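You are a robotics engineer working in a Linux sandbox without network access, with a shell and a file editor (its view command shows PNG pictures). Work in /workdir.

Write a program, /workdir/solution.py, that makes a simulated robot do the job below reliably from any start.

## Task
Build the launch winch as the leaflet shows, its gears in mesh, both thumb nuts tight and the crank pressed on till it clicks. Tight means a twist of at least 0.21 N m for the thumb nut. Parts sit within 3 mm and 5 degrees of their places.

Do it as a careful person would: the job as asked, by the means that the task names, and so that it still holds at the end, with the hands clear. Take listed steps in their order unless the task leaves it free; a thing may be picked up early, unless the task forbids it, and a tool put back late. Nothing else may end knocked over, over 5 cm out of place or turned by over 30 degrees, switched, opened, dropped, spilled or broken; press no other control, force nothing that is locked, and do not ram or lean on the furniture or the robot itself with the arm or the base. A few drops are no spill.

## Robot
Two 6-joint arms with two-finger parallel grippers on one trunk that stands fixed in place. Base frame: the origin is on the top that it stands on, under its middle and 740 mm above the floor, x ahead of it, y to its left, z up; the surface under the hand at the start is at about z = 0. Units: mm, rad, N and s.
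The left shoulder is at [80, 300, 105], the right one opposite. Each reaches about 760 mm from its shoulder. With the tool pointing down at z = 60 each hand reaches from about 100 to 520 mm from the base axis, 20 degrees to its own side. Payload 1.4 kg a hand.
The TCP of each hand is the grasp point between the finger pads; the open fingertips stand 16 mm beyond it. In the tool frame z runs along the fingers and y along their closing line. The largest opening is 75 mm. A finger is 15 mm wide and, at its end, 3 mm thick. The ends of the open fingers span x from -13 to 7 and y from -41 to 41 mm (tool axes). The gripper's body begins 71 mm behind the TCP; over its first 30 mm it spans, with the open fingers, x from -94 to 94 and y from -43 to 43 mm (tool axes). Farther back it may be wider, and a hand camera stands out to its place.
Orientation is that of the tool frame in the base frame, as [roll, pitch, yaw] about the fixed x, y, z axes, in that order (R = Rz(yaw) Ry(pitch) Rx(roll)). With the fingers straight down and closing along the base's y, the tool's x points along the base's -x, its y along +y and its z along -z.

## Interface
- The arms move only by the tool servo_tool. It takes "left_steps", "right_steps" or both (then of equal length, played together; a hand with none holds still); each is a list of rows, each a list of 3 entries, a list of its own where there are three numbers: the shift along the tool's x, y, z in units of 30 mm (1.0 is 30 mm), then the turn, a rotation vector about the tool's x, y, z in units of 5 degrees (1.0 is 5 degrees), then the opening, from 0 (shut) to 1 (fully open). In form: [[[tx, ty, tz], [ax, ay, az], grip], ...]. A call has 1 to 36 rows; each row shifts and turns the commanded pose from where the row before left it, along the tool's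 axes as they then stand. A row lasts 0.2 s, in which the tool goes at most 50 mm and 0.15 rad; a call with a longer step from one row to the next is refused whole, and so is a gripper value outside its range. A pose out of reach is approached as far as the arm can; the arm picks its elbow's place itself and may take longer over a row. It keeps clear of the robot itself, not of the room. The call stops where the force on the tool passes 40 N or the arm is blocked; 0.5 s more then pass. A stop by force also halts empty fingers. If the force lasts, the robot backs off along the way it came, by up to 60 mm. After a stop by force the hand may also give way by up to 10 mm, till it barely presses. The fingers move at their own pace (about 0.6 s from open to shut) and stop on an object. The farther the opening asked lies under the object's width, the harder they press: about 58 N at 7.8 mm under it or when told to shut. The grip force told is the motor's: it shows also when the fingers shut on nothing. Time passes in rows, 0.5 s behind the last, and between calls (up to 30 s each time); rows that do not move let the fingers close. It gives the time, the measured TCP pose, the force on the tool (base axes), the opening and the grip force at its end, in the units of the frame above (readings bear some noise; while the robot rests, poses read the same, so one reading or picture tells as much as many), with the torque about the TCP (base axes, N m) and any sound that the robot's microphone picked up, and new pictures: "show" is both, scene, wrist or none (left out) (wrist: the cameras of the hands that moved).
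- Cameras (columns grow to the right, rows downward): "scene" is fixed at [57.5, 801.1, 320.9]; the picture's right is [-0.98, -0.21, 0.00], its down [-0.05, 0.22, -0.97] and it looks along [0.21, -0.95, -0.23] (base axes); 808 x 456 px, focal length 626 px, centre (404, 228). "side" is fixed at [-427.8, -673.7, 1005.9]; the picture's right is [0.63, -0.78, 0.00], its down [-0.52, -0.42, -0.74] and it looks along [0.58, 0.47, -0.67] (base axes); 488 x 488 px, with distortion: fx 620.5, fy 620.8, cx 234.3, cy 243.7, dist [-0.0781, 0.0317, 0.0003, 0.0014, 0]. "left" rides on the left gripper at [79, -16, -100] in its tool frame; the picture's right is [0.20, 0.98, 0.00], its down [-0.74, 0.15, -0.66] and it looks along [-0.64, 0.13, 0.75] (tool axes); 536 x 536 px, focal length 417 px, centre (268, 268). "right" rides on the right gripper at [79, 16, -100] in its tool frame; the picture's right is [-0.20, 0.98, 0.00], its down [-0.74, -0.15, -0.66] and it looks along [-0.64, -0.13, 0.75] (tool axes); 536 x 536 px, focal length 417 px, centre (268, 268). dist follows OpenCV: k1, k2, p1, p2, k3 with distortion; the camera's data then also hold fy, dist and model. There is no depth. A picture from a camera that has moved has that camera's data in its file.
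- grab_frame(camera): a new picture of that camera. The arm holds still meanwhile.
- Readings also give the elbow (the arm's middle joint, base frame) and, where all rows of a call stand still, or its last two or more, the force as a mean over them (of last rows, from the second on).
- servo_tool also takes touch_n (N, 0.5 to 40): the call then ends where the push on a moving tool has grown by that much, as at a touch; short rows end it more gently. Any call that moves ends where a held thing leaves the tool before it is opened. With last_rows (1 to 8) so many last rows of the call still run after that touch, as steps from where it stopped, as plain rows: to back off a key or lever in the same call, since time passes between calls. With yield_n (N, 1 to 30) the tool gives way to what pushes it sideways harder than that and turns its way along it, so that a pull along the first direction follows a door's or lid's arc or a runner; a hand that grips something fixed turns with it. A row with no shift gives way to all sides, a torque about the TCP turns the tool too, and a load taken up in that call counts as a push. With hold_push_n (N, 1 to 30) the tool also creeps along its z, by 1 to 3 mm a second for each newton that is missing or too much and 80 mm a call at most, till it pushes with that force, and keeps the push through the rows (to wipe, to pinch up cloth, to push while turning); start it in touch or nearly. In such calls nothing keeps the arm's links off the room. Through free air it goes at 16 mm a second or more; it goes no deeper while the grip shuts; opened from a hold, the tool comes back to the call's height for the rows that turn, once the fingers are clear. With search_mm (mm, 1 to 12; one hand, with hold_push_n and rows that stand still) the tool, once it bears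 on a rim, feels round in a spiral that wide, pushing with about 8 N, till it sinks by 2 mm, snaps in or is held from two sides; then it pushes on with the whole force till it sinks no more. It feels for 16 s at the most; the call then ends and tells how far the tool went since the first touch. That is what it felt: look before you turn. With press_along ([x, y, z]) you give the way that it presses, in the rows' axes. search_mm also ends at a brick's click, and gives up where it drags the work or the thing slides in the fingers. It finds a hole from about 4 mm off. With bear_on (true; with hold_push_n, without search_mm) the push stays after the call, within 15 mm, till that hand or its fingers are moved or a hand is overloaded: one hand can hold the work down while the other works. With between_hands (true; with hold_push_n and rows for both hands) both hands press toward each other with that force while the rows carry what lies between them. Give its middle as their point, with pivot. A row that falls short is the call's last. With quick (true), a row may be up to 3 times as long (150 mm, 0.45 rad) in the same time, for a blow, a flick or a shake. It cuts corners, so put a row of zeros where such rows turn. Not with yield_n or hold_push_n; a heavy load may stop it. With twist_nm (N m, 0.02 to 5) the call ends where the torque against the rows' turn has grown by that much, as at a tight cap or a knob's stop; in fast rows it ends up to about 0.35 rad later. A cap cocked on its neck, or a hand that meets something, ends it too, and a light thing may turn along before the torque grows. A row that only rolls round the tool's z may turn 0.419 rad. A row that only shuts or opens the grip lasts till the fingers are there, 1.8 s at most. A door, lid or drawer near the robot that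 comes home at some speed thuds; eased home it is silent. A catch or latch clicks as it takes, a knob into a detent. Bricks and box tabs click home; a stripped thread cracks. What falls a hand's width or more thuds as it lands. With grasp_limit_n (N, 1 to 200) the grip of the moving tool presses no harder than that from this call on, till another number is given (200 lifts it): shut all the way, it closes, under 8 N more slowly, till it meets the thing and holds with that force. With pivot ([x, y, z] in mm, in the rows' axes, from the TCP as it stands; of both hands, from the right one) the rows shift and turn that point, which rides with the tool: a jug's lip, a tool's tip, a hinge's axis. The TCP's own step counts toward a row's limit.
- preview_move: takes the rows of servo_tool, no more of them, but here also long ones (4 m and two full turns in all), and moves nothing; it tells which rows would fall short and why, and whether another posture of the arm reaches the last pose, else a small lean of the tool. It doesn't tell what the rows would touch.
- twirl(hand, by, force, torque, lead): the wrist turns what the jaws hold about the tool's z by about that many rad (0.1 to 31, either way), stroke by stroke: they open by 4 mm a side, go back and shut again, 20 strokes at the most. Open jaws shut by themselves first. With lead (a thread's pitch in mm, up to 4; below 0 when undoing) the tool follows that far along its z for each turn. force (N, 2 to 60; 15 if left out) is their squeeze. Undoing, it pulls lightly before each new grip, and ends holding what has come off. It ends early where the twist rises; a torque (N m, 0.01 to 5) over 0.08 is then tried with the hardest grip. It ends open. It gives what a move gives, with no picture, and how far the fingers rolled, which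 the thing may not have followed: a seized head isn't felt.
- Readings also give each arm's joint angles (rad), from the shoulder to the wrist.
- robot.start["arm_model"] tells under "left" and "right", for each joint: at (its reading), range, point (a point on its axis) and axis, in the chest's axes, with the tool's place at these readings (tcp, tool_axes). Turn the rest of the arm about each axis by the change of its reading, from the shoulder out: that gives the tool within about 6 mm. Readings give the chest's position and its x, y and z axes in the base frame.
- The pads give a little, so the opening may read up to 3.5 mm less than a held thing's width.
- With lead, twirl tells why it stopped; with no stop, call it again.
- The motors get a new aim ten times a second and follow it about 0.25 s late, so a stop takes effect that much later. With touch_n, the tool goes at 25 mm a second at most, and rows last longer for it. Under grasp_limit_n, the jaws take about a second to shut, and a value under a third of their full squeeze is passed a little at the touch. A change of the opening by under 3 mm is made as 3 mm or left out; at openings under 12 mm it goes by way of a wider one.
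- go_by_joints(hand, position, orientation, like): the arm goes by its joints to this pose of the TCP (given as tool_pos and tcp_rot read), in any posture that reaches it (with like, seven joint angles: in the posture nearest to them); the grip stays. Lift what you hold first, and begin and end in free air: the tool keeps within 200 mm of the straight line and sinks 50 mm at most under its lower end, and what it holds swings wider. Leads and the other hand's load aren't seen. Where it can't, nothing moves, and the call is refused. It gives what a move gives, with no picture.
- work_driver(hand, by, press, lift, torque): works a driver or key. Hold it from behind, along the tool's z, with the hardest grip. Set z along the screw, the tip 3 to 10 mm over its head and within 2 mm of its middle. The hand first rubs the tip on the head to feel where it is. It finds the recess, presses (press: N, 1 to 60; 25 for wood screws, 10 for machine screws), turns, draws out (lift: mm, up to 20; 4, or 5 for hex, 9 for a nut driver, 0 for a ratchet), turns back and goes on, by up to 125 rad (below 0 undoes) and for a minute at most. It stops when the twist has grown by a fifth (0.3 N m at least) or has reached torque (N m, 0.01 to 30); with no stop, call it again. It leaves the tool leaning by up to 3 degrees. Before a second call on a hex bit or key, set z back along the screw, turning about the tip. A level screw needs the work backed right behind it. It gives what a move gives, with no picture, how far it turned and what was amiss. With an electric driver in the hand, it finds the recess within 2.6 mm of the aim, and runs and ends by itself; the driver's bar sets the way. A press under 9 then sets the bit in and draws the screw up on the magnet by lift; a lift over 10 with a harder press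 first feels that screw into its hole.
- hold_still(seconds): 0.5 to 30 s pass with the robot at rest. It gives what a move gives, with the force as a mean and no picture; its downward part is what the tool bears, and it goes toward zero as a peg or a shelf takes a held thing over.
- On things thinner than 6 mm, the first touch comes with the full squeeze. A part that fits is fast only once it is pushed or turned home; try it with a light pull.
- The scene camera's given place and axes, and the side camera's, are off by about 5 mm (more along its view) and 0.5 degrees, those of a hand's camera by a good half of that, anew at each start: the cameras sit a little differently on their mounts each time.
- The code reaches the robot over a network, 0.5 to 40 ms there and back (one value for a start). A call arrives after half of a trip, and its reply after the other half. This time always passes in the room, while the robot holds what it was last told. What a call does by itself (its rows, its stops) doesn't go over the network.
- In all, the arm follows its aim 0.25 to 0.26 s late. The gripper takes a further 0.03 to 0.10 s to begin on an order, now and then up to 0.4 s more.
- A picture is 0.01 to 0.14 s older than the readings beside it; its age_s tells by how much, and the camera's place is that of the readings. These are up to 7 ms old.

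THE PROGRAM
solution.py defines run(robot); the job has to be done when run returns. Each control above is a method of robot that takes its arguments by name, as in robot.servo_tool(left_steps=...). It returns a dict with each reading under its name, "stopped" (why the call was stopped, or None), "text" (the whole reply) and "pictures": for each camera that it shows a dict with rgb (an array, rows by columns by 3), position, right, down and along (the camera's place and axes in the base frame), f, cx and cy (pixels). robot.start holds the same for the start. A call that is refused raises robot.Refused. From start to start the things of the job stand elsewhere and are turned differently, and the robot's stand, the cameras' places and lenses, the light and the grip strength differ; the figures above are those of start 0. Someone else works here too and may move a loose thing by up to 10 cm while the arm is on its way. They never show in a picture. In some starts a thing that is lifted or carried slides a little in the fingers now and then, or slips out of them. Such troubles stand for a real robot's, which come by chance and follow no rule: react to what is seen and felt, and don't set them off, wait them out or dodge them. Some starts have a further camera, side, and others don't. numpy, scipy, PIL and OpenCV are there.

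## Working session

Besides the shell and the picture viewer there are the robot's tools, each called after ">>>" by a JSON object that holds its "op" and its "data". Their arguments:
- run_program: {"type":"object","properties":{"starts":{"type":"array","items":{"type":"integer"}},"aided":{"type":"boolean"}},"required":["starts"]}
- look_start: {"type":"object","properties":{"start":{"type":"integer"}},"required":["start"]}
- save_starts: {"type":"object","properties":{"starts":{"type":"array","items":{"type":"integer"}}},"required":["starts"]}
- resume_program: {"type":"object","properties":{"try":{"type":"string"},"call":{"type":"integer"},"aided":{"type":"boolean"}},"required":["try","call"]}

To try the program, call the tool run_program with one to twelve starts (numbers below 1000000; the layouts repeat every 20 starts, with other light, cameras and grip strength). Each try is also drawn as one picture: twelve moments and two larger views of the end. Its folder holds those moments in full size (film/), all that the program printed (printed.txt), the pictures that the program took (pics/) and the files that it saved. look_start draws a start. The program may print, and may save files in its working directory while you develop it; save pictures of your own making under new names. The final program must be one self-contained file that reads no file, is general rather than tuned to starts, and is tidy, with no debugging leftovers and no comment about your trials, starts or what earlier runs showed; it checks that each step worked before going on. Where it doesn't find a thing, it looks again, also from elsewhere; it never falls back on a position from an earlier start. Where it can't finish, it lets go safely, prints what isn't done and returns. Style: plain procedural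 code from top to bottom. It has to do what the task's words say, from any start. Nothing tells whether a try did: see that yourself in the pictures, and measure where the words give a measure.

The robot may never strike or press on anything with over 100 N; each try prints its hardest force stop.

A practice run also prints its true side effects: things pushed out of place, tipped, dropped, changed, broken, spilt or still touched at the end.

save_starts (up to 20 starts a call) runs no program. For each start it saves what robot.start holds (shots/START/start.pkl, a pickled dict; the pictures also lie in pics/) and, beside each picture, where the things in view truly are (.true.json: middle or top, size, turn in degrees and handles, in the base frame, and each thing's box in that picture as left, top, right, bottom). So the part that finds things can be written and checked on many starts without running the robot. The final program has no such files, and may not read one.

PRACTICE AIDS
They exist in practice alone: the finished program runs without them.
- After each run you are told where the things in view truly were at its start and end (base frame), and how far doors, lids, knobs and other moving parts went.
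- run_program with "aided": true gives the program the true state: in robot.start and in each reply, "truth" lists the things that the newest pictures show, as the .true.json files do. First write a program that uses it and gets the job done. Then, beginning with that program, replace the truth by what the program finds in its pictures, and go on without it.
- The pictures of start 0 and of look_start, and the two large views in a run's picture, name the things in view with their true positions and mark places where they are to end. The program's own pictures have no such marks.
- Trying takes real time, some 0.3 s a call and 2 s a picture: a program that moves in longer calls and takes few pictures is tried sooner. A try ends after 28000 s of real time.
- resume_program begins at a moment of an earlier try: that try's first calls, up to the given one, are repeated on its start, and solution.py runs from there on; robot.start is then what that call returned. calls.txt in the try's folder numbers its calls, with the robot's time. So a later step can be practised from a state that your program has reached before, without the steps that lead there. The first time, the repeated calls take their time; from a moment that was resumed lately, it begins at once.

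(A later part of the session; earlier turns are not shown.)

>>> {"op": "run_program", "data": {"starts": [41,44,46,47,50,51,56,59], "aided": true}}

```text
start 41: the program ran to its end; ended at 2892 s after 655 calls; force stops 0; side effects: none; picture: runs/019_start41/film.png
truly, at the start (base frame, mm): steel axle middle [225.0, 90.0, 44.0], turned -90.0 degrees; steel axle middle [225.0, 54.0, 44.0], turned -90.0 degrees; steel axle middle [225.0, 18.0, 44.0], turned -90.0 degrees; pinion shaft middle [28.0, 131.0, 42.0], turned -120.0 degrees; short spacer middle [237.0, -361.0, 14.0], turned 6.0 degrees; tall spacer middle [268.0, -433.0, 18.0], turned -146.0 degrees; double gear middle [364.0, -457.0, 32.0], turned 40.0 degrees; double gear middle [319.0, 134.0, 27.0], turned 111.0 degrees; drum gear middle [379.0, -331.0, 23.0], turned 89.0 degrees; bridge plate middle [408.0, -160.0, 23.0], turned -90.0 degrees; thumb nut middle [263.0, 9.0, 16.0], turned 137.0 degrees; thumb nut middle [230.0, -446.0, 16.0], turned -90.0 degrees; winch crank middle [463.0, -18.0, 19.0], turned 121.0 degrees; duster middle [281.0, 364.0, 18.0], its own corners [[375.0, 416.0, 5.0], [372.0, 329.0, 10.0], [190.0, 357.0, 1.0], [243.0, 450.0, 1.0]], 25% lying open; winch board middle [320.0, -160.0, 11.0], turned -90.0 degrees; winch frame middle [285.0, -160.0, 51.0], turned -90.0 degrees
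truly, at the end (base frame, mm): steel axle middle [394.0, 33.0, 14.0], turned 9.0 degrees; steel axle middle [25.0, 77.0, 5.0], turned -7.0 degrees; steel axle middle [285.0, -143.0, 48.0], turned -90.0 degrees; pinion shaft middle [28.0, 131.0, 42.0], turned -120.0 degrees; short spacer middle [237.0, -361.0, 14.0], turned 6.0 degrees; tall spacer middle [268.0, -433.0, 18.0], turned -147.0 degrees; double gear middle [364.0, -457.0, 32.0], turned 39.0 degrees; double gear middle [319.0, 134.0, 27.0], turned 111.0 degrees; drum gear middle [379.0, -331.0, 23.0], turned 89.0 degrees; bridge plate middle [408.0, -160.0, 23.0], turned -90.0 degrees; thumb nut middle [266.0, 8.0, 16.0], turned 142.0 degrees; thumb nut middle [230.0, -446.0, 16.0], turned -90.0 degrees; winch crank middle [463.0, -18.0, 19.0], turned 121.0 degrees; winch frame middle [285.0, -160.0, 51.0], turned -90.0 degrees; duster middle [281.0, 364.0, 18.0], its own corners [[375.0, 416.0, 5.0], [372.0, 329.0, 10.0], [190.0, 357.0, 1.0], [243.0, 450.0, 1.0]], 25% lying open; winch board middle [320.0, -160.0, 11.0], turned -90.0 degrees
the arm was stopped: DROP.
the arm was stopped: DROP.
the axle is not where it was.
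the axle is not where it was.
the axle is not where it was.
the arm was stopped: DROP.
the axle is not where it was.
the axle is not where it was.
no axle is to be found.
the axle is not where it was.
the place is out of reach.
the place is out of reach.
the place is out of reach.
Traceback (most recent call last):
  File "solution.py", line 2531, in
real 5420 cpu 1620 MB 223 calls 655 clock 2892

start 44: the program ran to its end; ended at 2251 s after 513 calls; force stops 0; side effects: none; picture: runs/019_start44/film.png
truly, at the start (base frame, mm): steel axle middle [225.0, 190.0, 44.0], turned -90.0 degrees; steel axle middle [225.0, 154.0, 44.0], turned -90.0 degrees; steel axle middle [225.0, 118.0, 44.0], turned -90.0 degrees; pinion shaft middle [119.0, 221.0, 42.0], turned 90.0 degrees; short spacer middle [309.0, -336.0, 14.0], turned -4.0 degrees; tall spacer middle [215.0, -292.0, 18.0], turned -90.0 degrees; double gear middle [410.0, -367.0, 32.0], turned 98.0 degrees; double gear middle [286.0, 193.0, 27.0], turned -62.0 degrees; drum gear middle [300.0, -240.0, 23.0], turned -80.0 degrees; bridge plate middle [408.0, -60.0, 23.0], turned -90.0 degrees; thumb nut middle [356.0, -56.0, 16.0], turned 12.0 degrees; thumb nut middle [386.0, -304.0, 16.0], turned -169.0 degrees; winch crank middle [455.0, 140.0, 19.0], turned 89.0 degrees; duster middle [281.0, 464.0, 18.0], its own corners [[375.0, 516.0, 5.0], [372.0, 429.0, 10.0], [190.0, 457.0, 1.0], [243.0, 550.0, 1.0]], 25% lying open; winch frame middle [285.0, -60.0, 51.0], turned -90.0 degrees; winch board middle [320.0, -60.0, 11.0], turned -90.0 degrees
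truly, at the end (base frame, mm): steel axle middle [285.0, -43.0, 48.0], turned -180.0 degrees; steel axle middle [285.0, -83.0, 48.0], turned -149.0 degrees; steel axle middle [57.0, 166.0, 5.0], turned -19.0 degrees; pinion shaft middle [119.0, 221.0, 42.0], turned 90.0 degrees; short spacer middle [309.0, -336.0, 14.0], turned -4.0 degrees; tall spacer middle [215.0, -292.0, 18.0], turned -90.0 degrees; double gear middle [410.0, -367.0, 32.0], turned 98.0 degrees; double gear middle [286.0, 193.0, 27.0], turned -63.0 degrees; drum gear middle [300.0, -240.0, 23.0], turned -80.0 degrees; bridge plate middle [408.0, -60.0, 23.0], turned -90.0 degrees; thumb nut middle [356.0, -56.0, 16.0], turned 12.0 degrees; thumb nut middle [386.0, -304.0, 16.0], turned -169.0 degrees; winch crank middle [455.0, 140.0, 19.0], turned 89.0 degrees; winch frame middle [285.0, -60.0, 51.0], turned -90.0 degrees; winch board middle [320.0, -60.0, 11.0], turned -90.0 degrees; teal t-shirt middle [293.0, -561.0, 32.0], its own corners (two of the hem, then the upper outer ends) [[214.0, -565.0, 1.0], [286.0, -557.0, 1.0], [342.0, -659.0, 1.0], [238.0, -484.0, 1.0]], the middle of its top edge [377.0, -583.0, 5.0], 21% lying open
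the arm was stopped: DROP.
the axle is not where it was.
the axle is not where it was.
the axle is not where it was.
the axle is not where it was.
the axle is not where it was.
the axle cannot be brought within reach.
the axle is not where it was.
the axle is not where it was.
the axle is not where it was.
the fingers met something over the part.
the axle is not where it was.
the axle is not where it was.
Traceback (most recent call last):
  File "solution.py", line 2531, in
real 4406 cpu 1308 MB 235 calls 513 clock 2251

start 46: the program ran to its end; ended at 2154 s after 505 calls; force stops 0; side effects: none; picture: runs/019_start46/film.png
truly, at the start (base frame, mm): steel axle middle [225.0, 390.0, 44.0], turned -90.0 degrees; steel axle middle [225.0, 354.0, 44.0], turned -90.0 degrees; steel axle middle [225.0, 318.0, 44.0], turned -90.0 degrees; pinion shaft middle [117.0, 484.0, 42.0], turned -140.0 degrees; short spacer middle [215.0, -38.0, 14.0], turned -90.0 degrees; tall spacer middle [228.0, -74.0, 18.0], turned -19.0 degrees; double gear middle [383.0, -144.0, 32.0], turned 28.0 degrees; double gear middle [379.0, 410.0, 27.0], turned 103.0 degrees; drum gear middle [300.0, -40.0, 23.0], turned -80.0 degrees; bridge plate middle [408.0, 140.0, 23.0], turned -90.0 degrees; thumb nut middle [356.0, 169.0, 16.0], turned -66.0 degrees; thumb nut middle [290.0, -187.0, 12.0], turned 11.0 degrees; winch crank middle [434.0, 313.0, 19.0], turned 123.0 degrees; teal t-shirt middle [293.0, -361.0, 32.0], its own corners (two of the hem, then the upper outer ends) [[214.0, -365.0, 1.0], [286.0, -357.0, 1.0], [342.0, -459.0, 1.0], [238.0, -284.0, 1.0]], the middle of its top edge [377.0, -383.0, 5.0], 21% lying open; winch board middle [320.0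, 140.0, 11.0], turned -90.0 degrees; winch frame middle [285.0, 140.0, 51.0], turned -90.0 degrees
truly, at the end (base frame, mm): steel axle middle [301.0, 331.0, 14.0], turned -87.0 degrees; steel axle middle [285.0, 117.0, 48.0], turned -90.0 degrees; steel axle middle [285.0, 157.0, 48.0], turned -75.0 degrees; pinion shaft middle [117.0, 484.0, 42.0], turned -140.0 degrees; short spacer middle [215.0, -38.0, 14.0], turned -90.0 degrees; tall spacer middle [228.0, -74.0, 18.0], turned -19.0 degrees; double gear middle [383.0, -144.0, 32.0], turned 28.0 degrees; double gear middle [379.0, 410.0, 27.0], turned 103.0 degrees; drum gear middle [300.0, -40.0, 23.0], turned -80.0 degrees; bridge plate middle [408.0, 140.0, 23.0], turned -90.0 degrees; thumb nut middle [356.0, 169.0, 16.0], turned -66.0 degrees; thumb nut middle [290.0, -187.0, 12.0], turned 12.0 degrees; winch crank middle [434.0, 313.0, 19.0], turned 123.0 degrees; winch frame middle [285.0, 140.0, 51.0], turned -90.0 degrees; winch board middle [320.0, 140.0, 11.0], turned -90.0 degrees; teal t-shirt middle [293.0, -361.0, 32.0], its own corners (two of the hem, then the upper outer ends) [[214.0, -365.0, 1.0], [286.0, -357.0, 1.0], [342.0, -459.0, 1.0], [238.0, -284.0, 1.0]], the middle of its top edge [377.0, -383.0, 5.0], 21% lying open
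the arm was stopped: DROP.
no axle is to be found.
the axle cannot be brought within reach.
the axle is not where it was.
the axle is not where it was.
the axle cannot be taken as it lies.
the axle is not where it was.
the axle cannot be taken as it lies.
the axle is not where it was.
the axle cannot be taken as it lies.
the axle is not where it was.
the axle is not where it was.
Traceback (most recent call last):
  File "solution.py", line 2531, in
real 4139 cpu 1154 MB 231 calls 505 clock 2154

start 47: the program ran to its end; ended at 1801 s after 440 calls; force stops 0; side effects: none; picture: runs/019_start47/film.png
truly, at the start (base frame, mm): steel axle middle [225.0, -10.0, 44.0], turned -90.0 degrees; steel axle middle [225.0, -46.0, 44.0], turned -90.0 degrees; steel axle middle [225.0, -82.0, 44.0], turned -90.0 degrees; pinion shaft middle [162.0, 52.0, 42.0], turned 129.0 degrees; short spacer middle [219.0, -504.0, 14.0], turned -148.0 degrees; tall spacer middle [268.0, -512.0, 18.0], turned 158.0 degrees; double gear middle [415.0, -578.0, 32.0], turned -115.0 degrees; double gear middle [372.0, 55.0, 27.0], turned -73.0 degrees; drum gear middle [380.0, -476.0, 23.0], turned -80.0 degrees; bridge plate middle [408.0, -260.0, 23.0], turned -90.0 degrees; thumb nut middle [453.0, -334.0, 16.0], turned 152.0 degrees; thumb nut middle [294.0, -578.0, 16.0], turned -70.0 degrees; winch crank middle [456.0, -70.0, 19.0], turned 149.0 degrees; winch board middle [320.0, -260.0, 11.0], turned -90.0 degrees; duster middle [281.0, 264.0, 18.0], its own corners [[375.0, 316.0, 5.0], [372.0, 229.0, 10.0], [190.0, 257.0, 1.0], [243.0, 350.0, 1.0]], 25% lying open; winch frame middle [285.0, -260.0, 51.0], turned -90.0 degrees
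truly, at the end (base frame, mm): steel axle middle [285.0, -283.0, 48.0], turned -103.0 degrees; steel axle middle [285.0, -243.0, 48.0], turned 171.0 degrees; steel axle middle [250.0, -411.0, 14.0], turned 84.0 degrees; pinion shaft middle [162.0, 52.0, 42.0], turned 129.0 degrees; short spacer middle [219.0, -504.0, 14.0], turned -148.0 degrees; tall spacer middle [268.0, -512.0, 18.0], turned 157.0 degrees; double gear middle [415.0, -578.0, 32.0], turned -115.0 degrees; double gear middle [372.0, 55.0, 27.0], turned -73.0 degrees; drum gear middle [380.0, -476.0, 23.0], turned -80.0 degrees; bridge plate middle [408.0, -260.0, 23.0], turned -90.0 degrees; thumb nut middle [453.0, -334.0, 16.0], turned 152.0 degrees; thumb nut middle [294.0, -578.0, 16.0], turned -70.0 degrees; winch crank middle [456.0, -70.0, 19.0], turned 149.0 degrees; winch frame middle [285.0, -260.0, 51.0], turned -90.0 degrees; teal t-shirt middle [293.0, -761.0, 32.0], its own corners (two of the hem, then the upper outer ends) [[214.0, -765.0, 1.0], [286.0, -757.0, 1.0], [342.0, -859.0, 1.0], [238.0, -684.0, 1.0]], the middle of its top edge [377.0, -783.0, 5.0], 21% lying open; winch board middle [320.0, -260.0, 11.0], turned -90.0 degrees
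 row 13 (right hand): the held thing left the tool; the commanded pose
the axle is not where it was.
the arm was stopped: DROP.
the axle is not where it was.
the axle is not where it was.
the axle is not where it was.
 row 18 (right hand): the held thing left the tool; the commanded pose
the axle is not where it was.
no axle is to be found.
the place is out of reach.
the place is out of reach.
the place is out of reach.
the place is out of reach.
Traceback (most recent call last):
  File "solution.py", line 2531, in
real 3464 cpu 932 MB 232 calls 440 clock 1801

start 50: the program ran to its end; ended at 1681 s after 464 calls; force stops 0; side effects: none; picture: runs/019_start50/film.png
truly, at the start (base frame, mm): steel axle middle [175.0, 190.0, 44.0], turned -90.0 degrees; steel axle middle [175.0, 154.0, 44.0], turned -90.0 degrees; steel axle middle [175.0, 118.0, 44.0], turned -90.0 degrees; pinion shaft middle [23.0, 150.0, 42.0], turned 155.0 degrees; short spacer middle [172.0, -269.0, 14.0], turned 101.0 degrees; tall spacer middle [173.0, -321.0, 18.0], turned 21.0 degrees; double gear middle [259.0, -372.0, 32.0], turned 143.0 degrees; double gear middle [252.0, 180.0, 27.0], turned -85.0 degrees; drum gear middle [298.0, -229.0, 23.0], turned -92.0 degrees; bridge plate middle [358.0, -60.0, 23.0], turned -90.0 degrees; thumb nut middle [399.0, 36.0, 16.0], turned 96.0 degrees; thumb nut middle [377.0, -390.0, 9.0], turned 140.0 degrees; winch crank middle [301.0, 65.0, 19.0], turned -51.0 degrees; duster middle [231.0, 464.0, 18.0], its own corners [[325.0, 516.0, 5.0], [322.0, 429.0, 10.0], [140.0, 457.0, 1.0], [193.0, 550.0, 1.0]], 25% lying open; winch leaflet middle [541.0, -47.0, 133.0], turned -91.0 degrees; winch board middle [270.0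, -60.0, 11.0], turned -90.0 degrees
truly, at the end (base frame, mm): steel axle middle [235.0, -83.0, 48.0], turned 180.0 degrees; steel axle middle [235.0, -123.0, 48.0], turned 96.0 degrees; steel axle middle [235.0, -43.0, 48.0], turned -45.0 degrees; pinion shaft middle [235.0, -3.0, 55.0], turned -165.0 degrees; short spacer middle [239.0, -213.0, 14.0], turned 23.0 degrees; tall spacer middle [173.0, -321.0, 18.0], turned 21.0 degrees; double gear middle [259.0, -372.0, 32.0], turned 143.0 degrees; double gear middle [252.0, 180.0, 27.0], turned -85.0 degrees; drum gear middle [298.0, -229.0, 23.0], turned -92.0 degrees; bridge plate middle [358.0, -60.0, 23.0], turned -90.0 degrees; thumb nut middle [399.0, 36.0, 16.0], turned 96.0 degrees; thumb nut middle [377.0, -390.0, 9.0], turned 139.0 degrees; winch crank middle [302.0, 64.0, 19.0], turned -51.0 degrees; winch frame middle [235.0, -60.0, 51.0], turned -90.0 degrees; duster middle [231.0, 464.0, 18.0], its own corners [[325.0, 516.0, 5.0], [322.0, 429.0, 10.0], [140.0, 457.0, 1.0], [193.0, 550.0, 1.0]], 25% lying open; winch board middle [270.0, -60.0, 11.0], turned -90.0 degrees
the arm was stopped: DROP.
no axle is to be found.
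no axle is to be found.
no axle is to be found.
the arm was stopped: DROP.
the place is out of reach.
the place is out of reach.
the place is out of reach.
the place is out of reach.
the place is out of reach.
the place is out of reach.
the place is out of reach.
the place is out of reach.
the place is out of reach.
the place is out of reach.
the place is out of reach.
Traceback (most recent call last):
  File "solution.py", line 2531, in
real 3194 cpu 727 MB 225 calls 464 clock 1681

start 51: the program ran to its end; ended at 2945 s after 794 calls; force stops 2, the hardest at 40 N; side effects: wi base is still touched; picture: runs/019_start51/film.png
truly, at the start (base frame, mm): steel axle middle [225.0, 240.0, 44.0], turned -90.0 degrees; steel axle middle [225.0, 204.0, 44.0], turned -90.0 degrees; steel axle middle [225.0, 168.0, 44.0], turned -90.0 degrees; pinion shaft middle [173.0, 228.0, 51.0], turned -161.0 degrees; short spacer middle [215.0, -188.0, 14.0], turned -90.0 degrees; tall spacer middle [254.0, -249.0, 18.0], turned 13.0 degrees; double gear middle [339.0, -341.0, 29.0], turned 28.0 degrees; double gear middle [372.0, 249.0, 27.0], turned 20.0 degrees; drum gear middle [356.0, -206.0, 23.0], turned -39.0 degrees; bridge plate middle [408.0, -10.0, 23.0], turned -90.0 degrees; thumb nut middle [355.0, 50.0, 16.0], turned 80.0 degrees; thumb nut middle [247.0, -305.0, 16.0], turned -172.0 degrees; winch crank middle [377.0, 150.0, 19.0], turned -133.0 degrees; teal t-shirt middle [293.0, -511.0, 32.0], its own corners (two of the hem, then the upper outer ends) [[214.0, -515.0, 1.0], [286.0, -507.0, 1.0], [342.0, -609.0, 1.0], [238.0, -434.0, 1.0]], the middle of its top edge [377.0, -533.0, 5.0], 21% lying open; duster middle [281.0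, 514.0, 18.0], its own corners [[375.0, 566.0, 5.0], [372.0, 479.0, 10.0], [190.0, 507.0, 1.0], [243.0, 600.0, 1.0]], 25% lying open; winch frame middle [285.0, -10.0, 51.0], turned -90.0 degrees
truly, at the end (base frame, mm): steel axle middle [248.0, -72.0, 48.0], turned -147.0 degrees; steel axle middle [256.0, -33.0, 48.0], turned -111.0 degrees; steel axle middle [265.0, 6.0, 48.0], turned -74.0 degrees; pinion shaft middle [273.0, 45.0, 55.0], turned 168.0 degrees; short spacer middle [256.0, -33.0, 32.0], turned 11.0 degrees; tall spacer middle [302.0, -56.0, 17.0], turned -97.0 degrees; double gear middle [339.0, -342.0, 29.0], turned 28.0 degrees; double gear middle [372.0, 249.0, 27.0], turned 20.0 degrees; drum gear middle [356.0, -206.0, 23.0], turned -39.0 degrees; bridge plate middle [408.0, -10.0, 23.0], turned -90.0 degrees; thumb nut middle [355.0, 50.0, 16.0], turned 80.0 degrees; thumb nut middle [247.0, -305.0, 16.0], turned -172.0 degrees; winch crank middle [377.0, 150.0, 19.0], turned -133.0 degrees; winch frame middle [261.0, -10.0, 51.0], turned -102.0 degrees; winch board middle [320.0, -10.0, 11.0], turned -90.0 degrees; duster middle [281.0, 514.0, 18.0], its own corners [[375.0, 566.0, 5.0], [372.0, 479.0, 10.0], [190.0, 507.0, 1.0], [243.0, 600.0, 1.0]], 25% lying open
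the arm was stopped: DROP.
the tall spacer has not stayed in its place.
the tall spacer has not stayed in its place.
no tall spacer is to be found.
the place is out of reach.
 row 22 (right hand): the force on the tool passed its limit at 40 N (
the tall spacer is not where it was.
the tall spacer is not where it was.
no tall spacer is to be found.
the tall spacer cannot be taken as it lies.
the tall spacer is not where it was.
the arm fell short.
Traceback (most recent call last):
  File "solution.py", line 2531, in
real 5335 cpu 1459 MB 242 calls 794 clock 2945

start 56: the program ran to its end; ended at 2342 s after 587 calls; force stops 0; side effects: none; picture: runs/019_start56/film.png
truly, at the start (base frame, mm): steel axle middle [225.0, 240.0, 44.0], turned -90.0 degrees; steel axle middle [225.0, 204.0, 44.0], turned -90.0 degrees; steel axle middle [225.0, 168.0, 44.0], turned -90.0 degrees; pinion shaft middle [231.0, 320.0, 42.0], turned 76.0 degrees; short spacer middle [242.0, -196.0, 14.0], turned -19.0 degrees; tall spacer middle [256.0, -248.0, 18.0], turned 106.0 degrees; double gear middle [351.0, -299.0, 32.0], turned 107.0 degrees; double gear middle [307.0, 309.0, 27.0], turned 70.0 degrees; drum gear middle [300.0, -190.0, 23.0], turned -80.0 degrees; bridge plate middle [408.0, -10.0, 23.0], turned -90.0 degrees; thumb nut middle [360.0, 41.0, 16.0], turned 75.0 degrees; thumb nut middle [215.0, -367.0, 7.0], turned -92.0 degrees; winch crank middle [461.0, 22.0, 19.0], turned 115.0 degrees; teal t-shirt middle [293.0, -511.0, 32.0], its own corners (two of the hem, then the upper outer ends) [[214.0, -515.0, 1.0], [286.0, -507.0, 1.0], [342.0, -609.0, 1.0], [238.0, -434.0, 1.0]], the middle of its top edge [377.0, -533.0, 5.0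], 21% lying open; duster middle [281.0, 514.0, 18.0], its own corners [[375.0, 566.0, 5.0], [372.0, 479.0, 10.0], [190.0, 507.0, 1.0], [243.0, 600.0, 1.0]], 25% lying open; winch frame middle [285.0, -10.0, 51.0], turned -90.0 degrees
truly, at the end (base frame, mm): steel axle middle [285.0, -33.0, 48.0], turned -91.0 degrees; steel axle middle [285.0, 7.0, 48.0], turned -76.0 degrees; steel axle middle [408.0, -143.0, 26.0], turned 77.0 degrees; pinion shaft middle [231.0, 320.0, 42.0], turned 76.0 degrees; short spacer middle [242.0, -196.0, 14.0], turned -19.0 degrees; tall spacer middle [256.0, -248.0, 18.0], turned 106.0 degrees; double gear middle [351.0, -299.0, 32.0], turned 107.0 degrees; double gear middle [307.0, 309.0, 27.0], turned 70.0 degrees; drum gear middle [300.0, -190.0, 23.0], turned -80.0 degrees; bridge plate middle [408.0, -8.0, 23.0], turned -90.0 degrees; thumb nut middle [360.0, 41.0, 16.0], turned 75.0 degrees; thumb nut middle [215.0, -367.0, 7.0], turned -92.0 degrees; winch crank middle [462.0, 22.0, 19.0], turned 115.0 degrees; winch board middle [320.0, -10.0, 11.0], turned -90.0 degrees; teal t-shirt middle [293.0, -511.0, 32.0], its own corners (two of the hem, then the upper outer ends) [[214.0, -515.0, 1.0], [286.0, -507.0, 1.0], [342.0, -609.0, 1.0], [238.0, -434.0, 1.0]], the middle of its top edge [377.0, -533.0, 5.0], 21% lying open; winch frame middle [285.0, -10.0, 51.0], turned -90.0 degrees
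the arm was stopped: DROP.
the arm was stopped: DROP.
there is no free way.
the axle is not where it was.
the axle is not where it was.
the axle is not where it was.
the axle is not where it was.
the axle is not where it was.
the axle is not where it was.
the axle is not where it was.
the axle is not where it was.
the axle is not where it was.
the axle cannot be taken as it lies.
the axle is not where it was.
Traceback (most recent call last):
  File "solution.py", line 2531, in
real 4492 cpu 1286 MB 207 calls 587 clock 2342

start 59: the program ran to its end; ended at 380 s after 138 calls; force stops 0; side effects: none; picture: runs/019_start59/film.png
truly, at the start (base frame, mm): steel axle middle [175.0, 140.0, 44.0], turned -90.0 degrees; steel axle middle [175.0, 104.0, 44.0], turned -90.0 degrees; steel axle middle [175.0, 68.0, 44.0], turned -90.0 degrees; pinion shaft middle [71.0, 126.0, 42.0], turned 178.0 degrees; short spacer middle [165.0, -288.0, 14.0], turned -90.0 degrees; tall spacer middle [183.0, -330.0, 18.0], turned -114.0 degrees; double gear middle [314.0, -438.0, 30.0], turned 102.0 degrees; double gear middle [307.0, 159.0, 27.0], turned 100.0 degrees; drum gear middle [250.0, -290.0, 23.0], turned -80.0 degrees; bridge plate middle [358.0, -110.0, 23.0], turned -90.0 degrees; thumb nut middle [213.0, 55.0, 16.0], turned 123.0 degrees; thumb nut middle [243.0, -407.0, 16.0], turned -43.0 degrees; winch crank middle [334.0, 57.0, 19.0], turned -134.0 degrees; duster middle [231.0, 414.0, 18.0], its own corners [[325.0, 466.0, 5.0], [322.0, 379.0, 10.0], [140.0, 407.0, 1.0], [193.0, 500.0, 1.0]], 25% lying open; winch board middle [270.0, -110.0, 11.0], turned -90.0 degrees; winch frame middle [235.0, -110.0, 51.0], turned -90.0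 degrees
truly, at the end (base frame, mm): steel axle middle [254.0, -117.0, 32.0], turned 179.0 degrees; steel axle middle [235.0, -93.0, 48.0], turned -150.0 degrees; steel axle middle [235.0, -133.0, 48.0], turned 68.0 degrees; pinion shaft middle [71.0, 126.0, 42.0], turned 178.0 degrees; short spacer middle [165.0, -288.0, 14.0], turned -90.0 degrees; tall spacer middle [183.0, -330.0, 18.0], turned -114.0 degrees; double gear middle [314.0, -439.0, 30.0], turned 102.0 degrees; double gear middle [307.0, 159.0, 27.0], turned 100.0 degrees; drum gear middle [250.0, -290.0, 23.0], turned -80.0 degrees; bridge plate middle [358.0, -110.0, 23.0], turned -90.0 degrees; thumb nut middle [213.0, 55.0, 16.0], turned 123.0 degrees; thumb nut middle [243.0, -407.0, 16.0], turned -44.0 degrees; winch crank middle [334.0, 57.0, 19.0], turned -134.0 degrees; winch frame middle [235.0, -110.0, 51.0], turned -90.0 degrees; winch board middle [270.0, -110.0, 11.0], turned -90.0 degrees; duster middle [231.0, 414.0, 18.0], its own corners [[325.0, 466.0, 5.0], [322.0, 379.0, 10.0], [140.0, 407.0, 1.0], [193.0, 500.0, 1.0]], 25% lying open
the arm was stopped: DROP.
 row 14 (right hand): the held thing left the tool; the commanded pose
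the axle cannot be taken as it lies.
the axle cannot be taken as it lies.
the axle cannot be taken as it lies.
the axle cannot be taken as it lies.
the axle cannot be taken as it lies.
the axle cannot be taken as it lies.
the axle cannot be taken as it lies.
the axle cannot be taken as it lies.
the axle cannot be taken as it lies.
the axle cannot be taken as it lies.
the axle cannot be taken as it lies.
Traceback (most recent call last):
  File "solution.py", line 2531, in
real 1090 cpu 302 MB 240 calls 138 clock 380
```

```bash
cd /workdir; ls; wc -l src/*.py; ls runs | tail -20
```

```text
__pycache__
bench.py
build.sh
cal.py
cal2.py
cal3.py
cal4.py
cal5.py
cal6.py
dbg.py
dev.py
ed.py
exp1.py
exp2.py
kin.py
mock.py
mont.py
pics
runs
shots
solution.py
src
start0
t1.py
t10.py
t11.py
t12.py
t13.py
t14.py
t15.py
t16.py
t17.py
t18.py
t19.py
t2.py
t20.py
t21.py
t22.py
t23.py
t24.py
t25.py
t26.py
t27.py
t28.py
t29.py
t3.py
t30.py
t31.py
t32.py
t33.py
t34.py
t4.py
t5.py
t6.py
t7.py
t8.py
t9.py
tr
trace.txt
v
vw.py
x1.py
x2.py
x3.py
x4.py
x5.py
x6.py
x7.py
   101 src/a_base.py
   168 src/b_shapes.py
   118 src/c_arm.py
   285 src/d_vision.py
   281 src/e_room.py
    50 src/f_find.py
   465 src/g_parts.py
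   159 src/h_search.py
   241 src/i_plan.py
   170 src/j_hands.py
   142 src/k_fit.py
   104 src/l_fasten.py
   161 src/m_job.py
  2445 total
016_start4
017_start22
017_start33
017_start39
018_start21
018_start24
018_start26
018_start27
018_start30
018_start31
018_start35
018_start37
019_start41
019_start44
019_start46
019_start47
019_start50
019_start51
019_start56
019_start59
```

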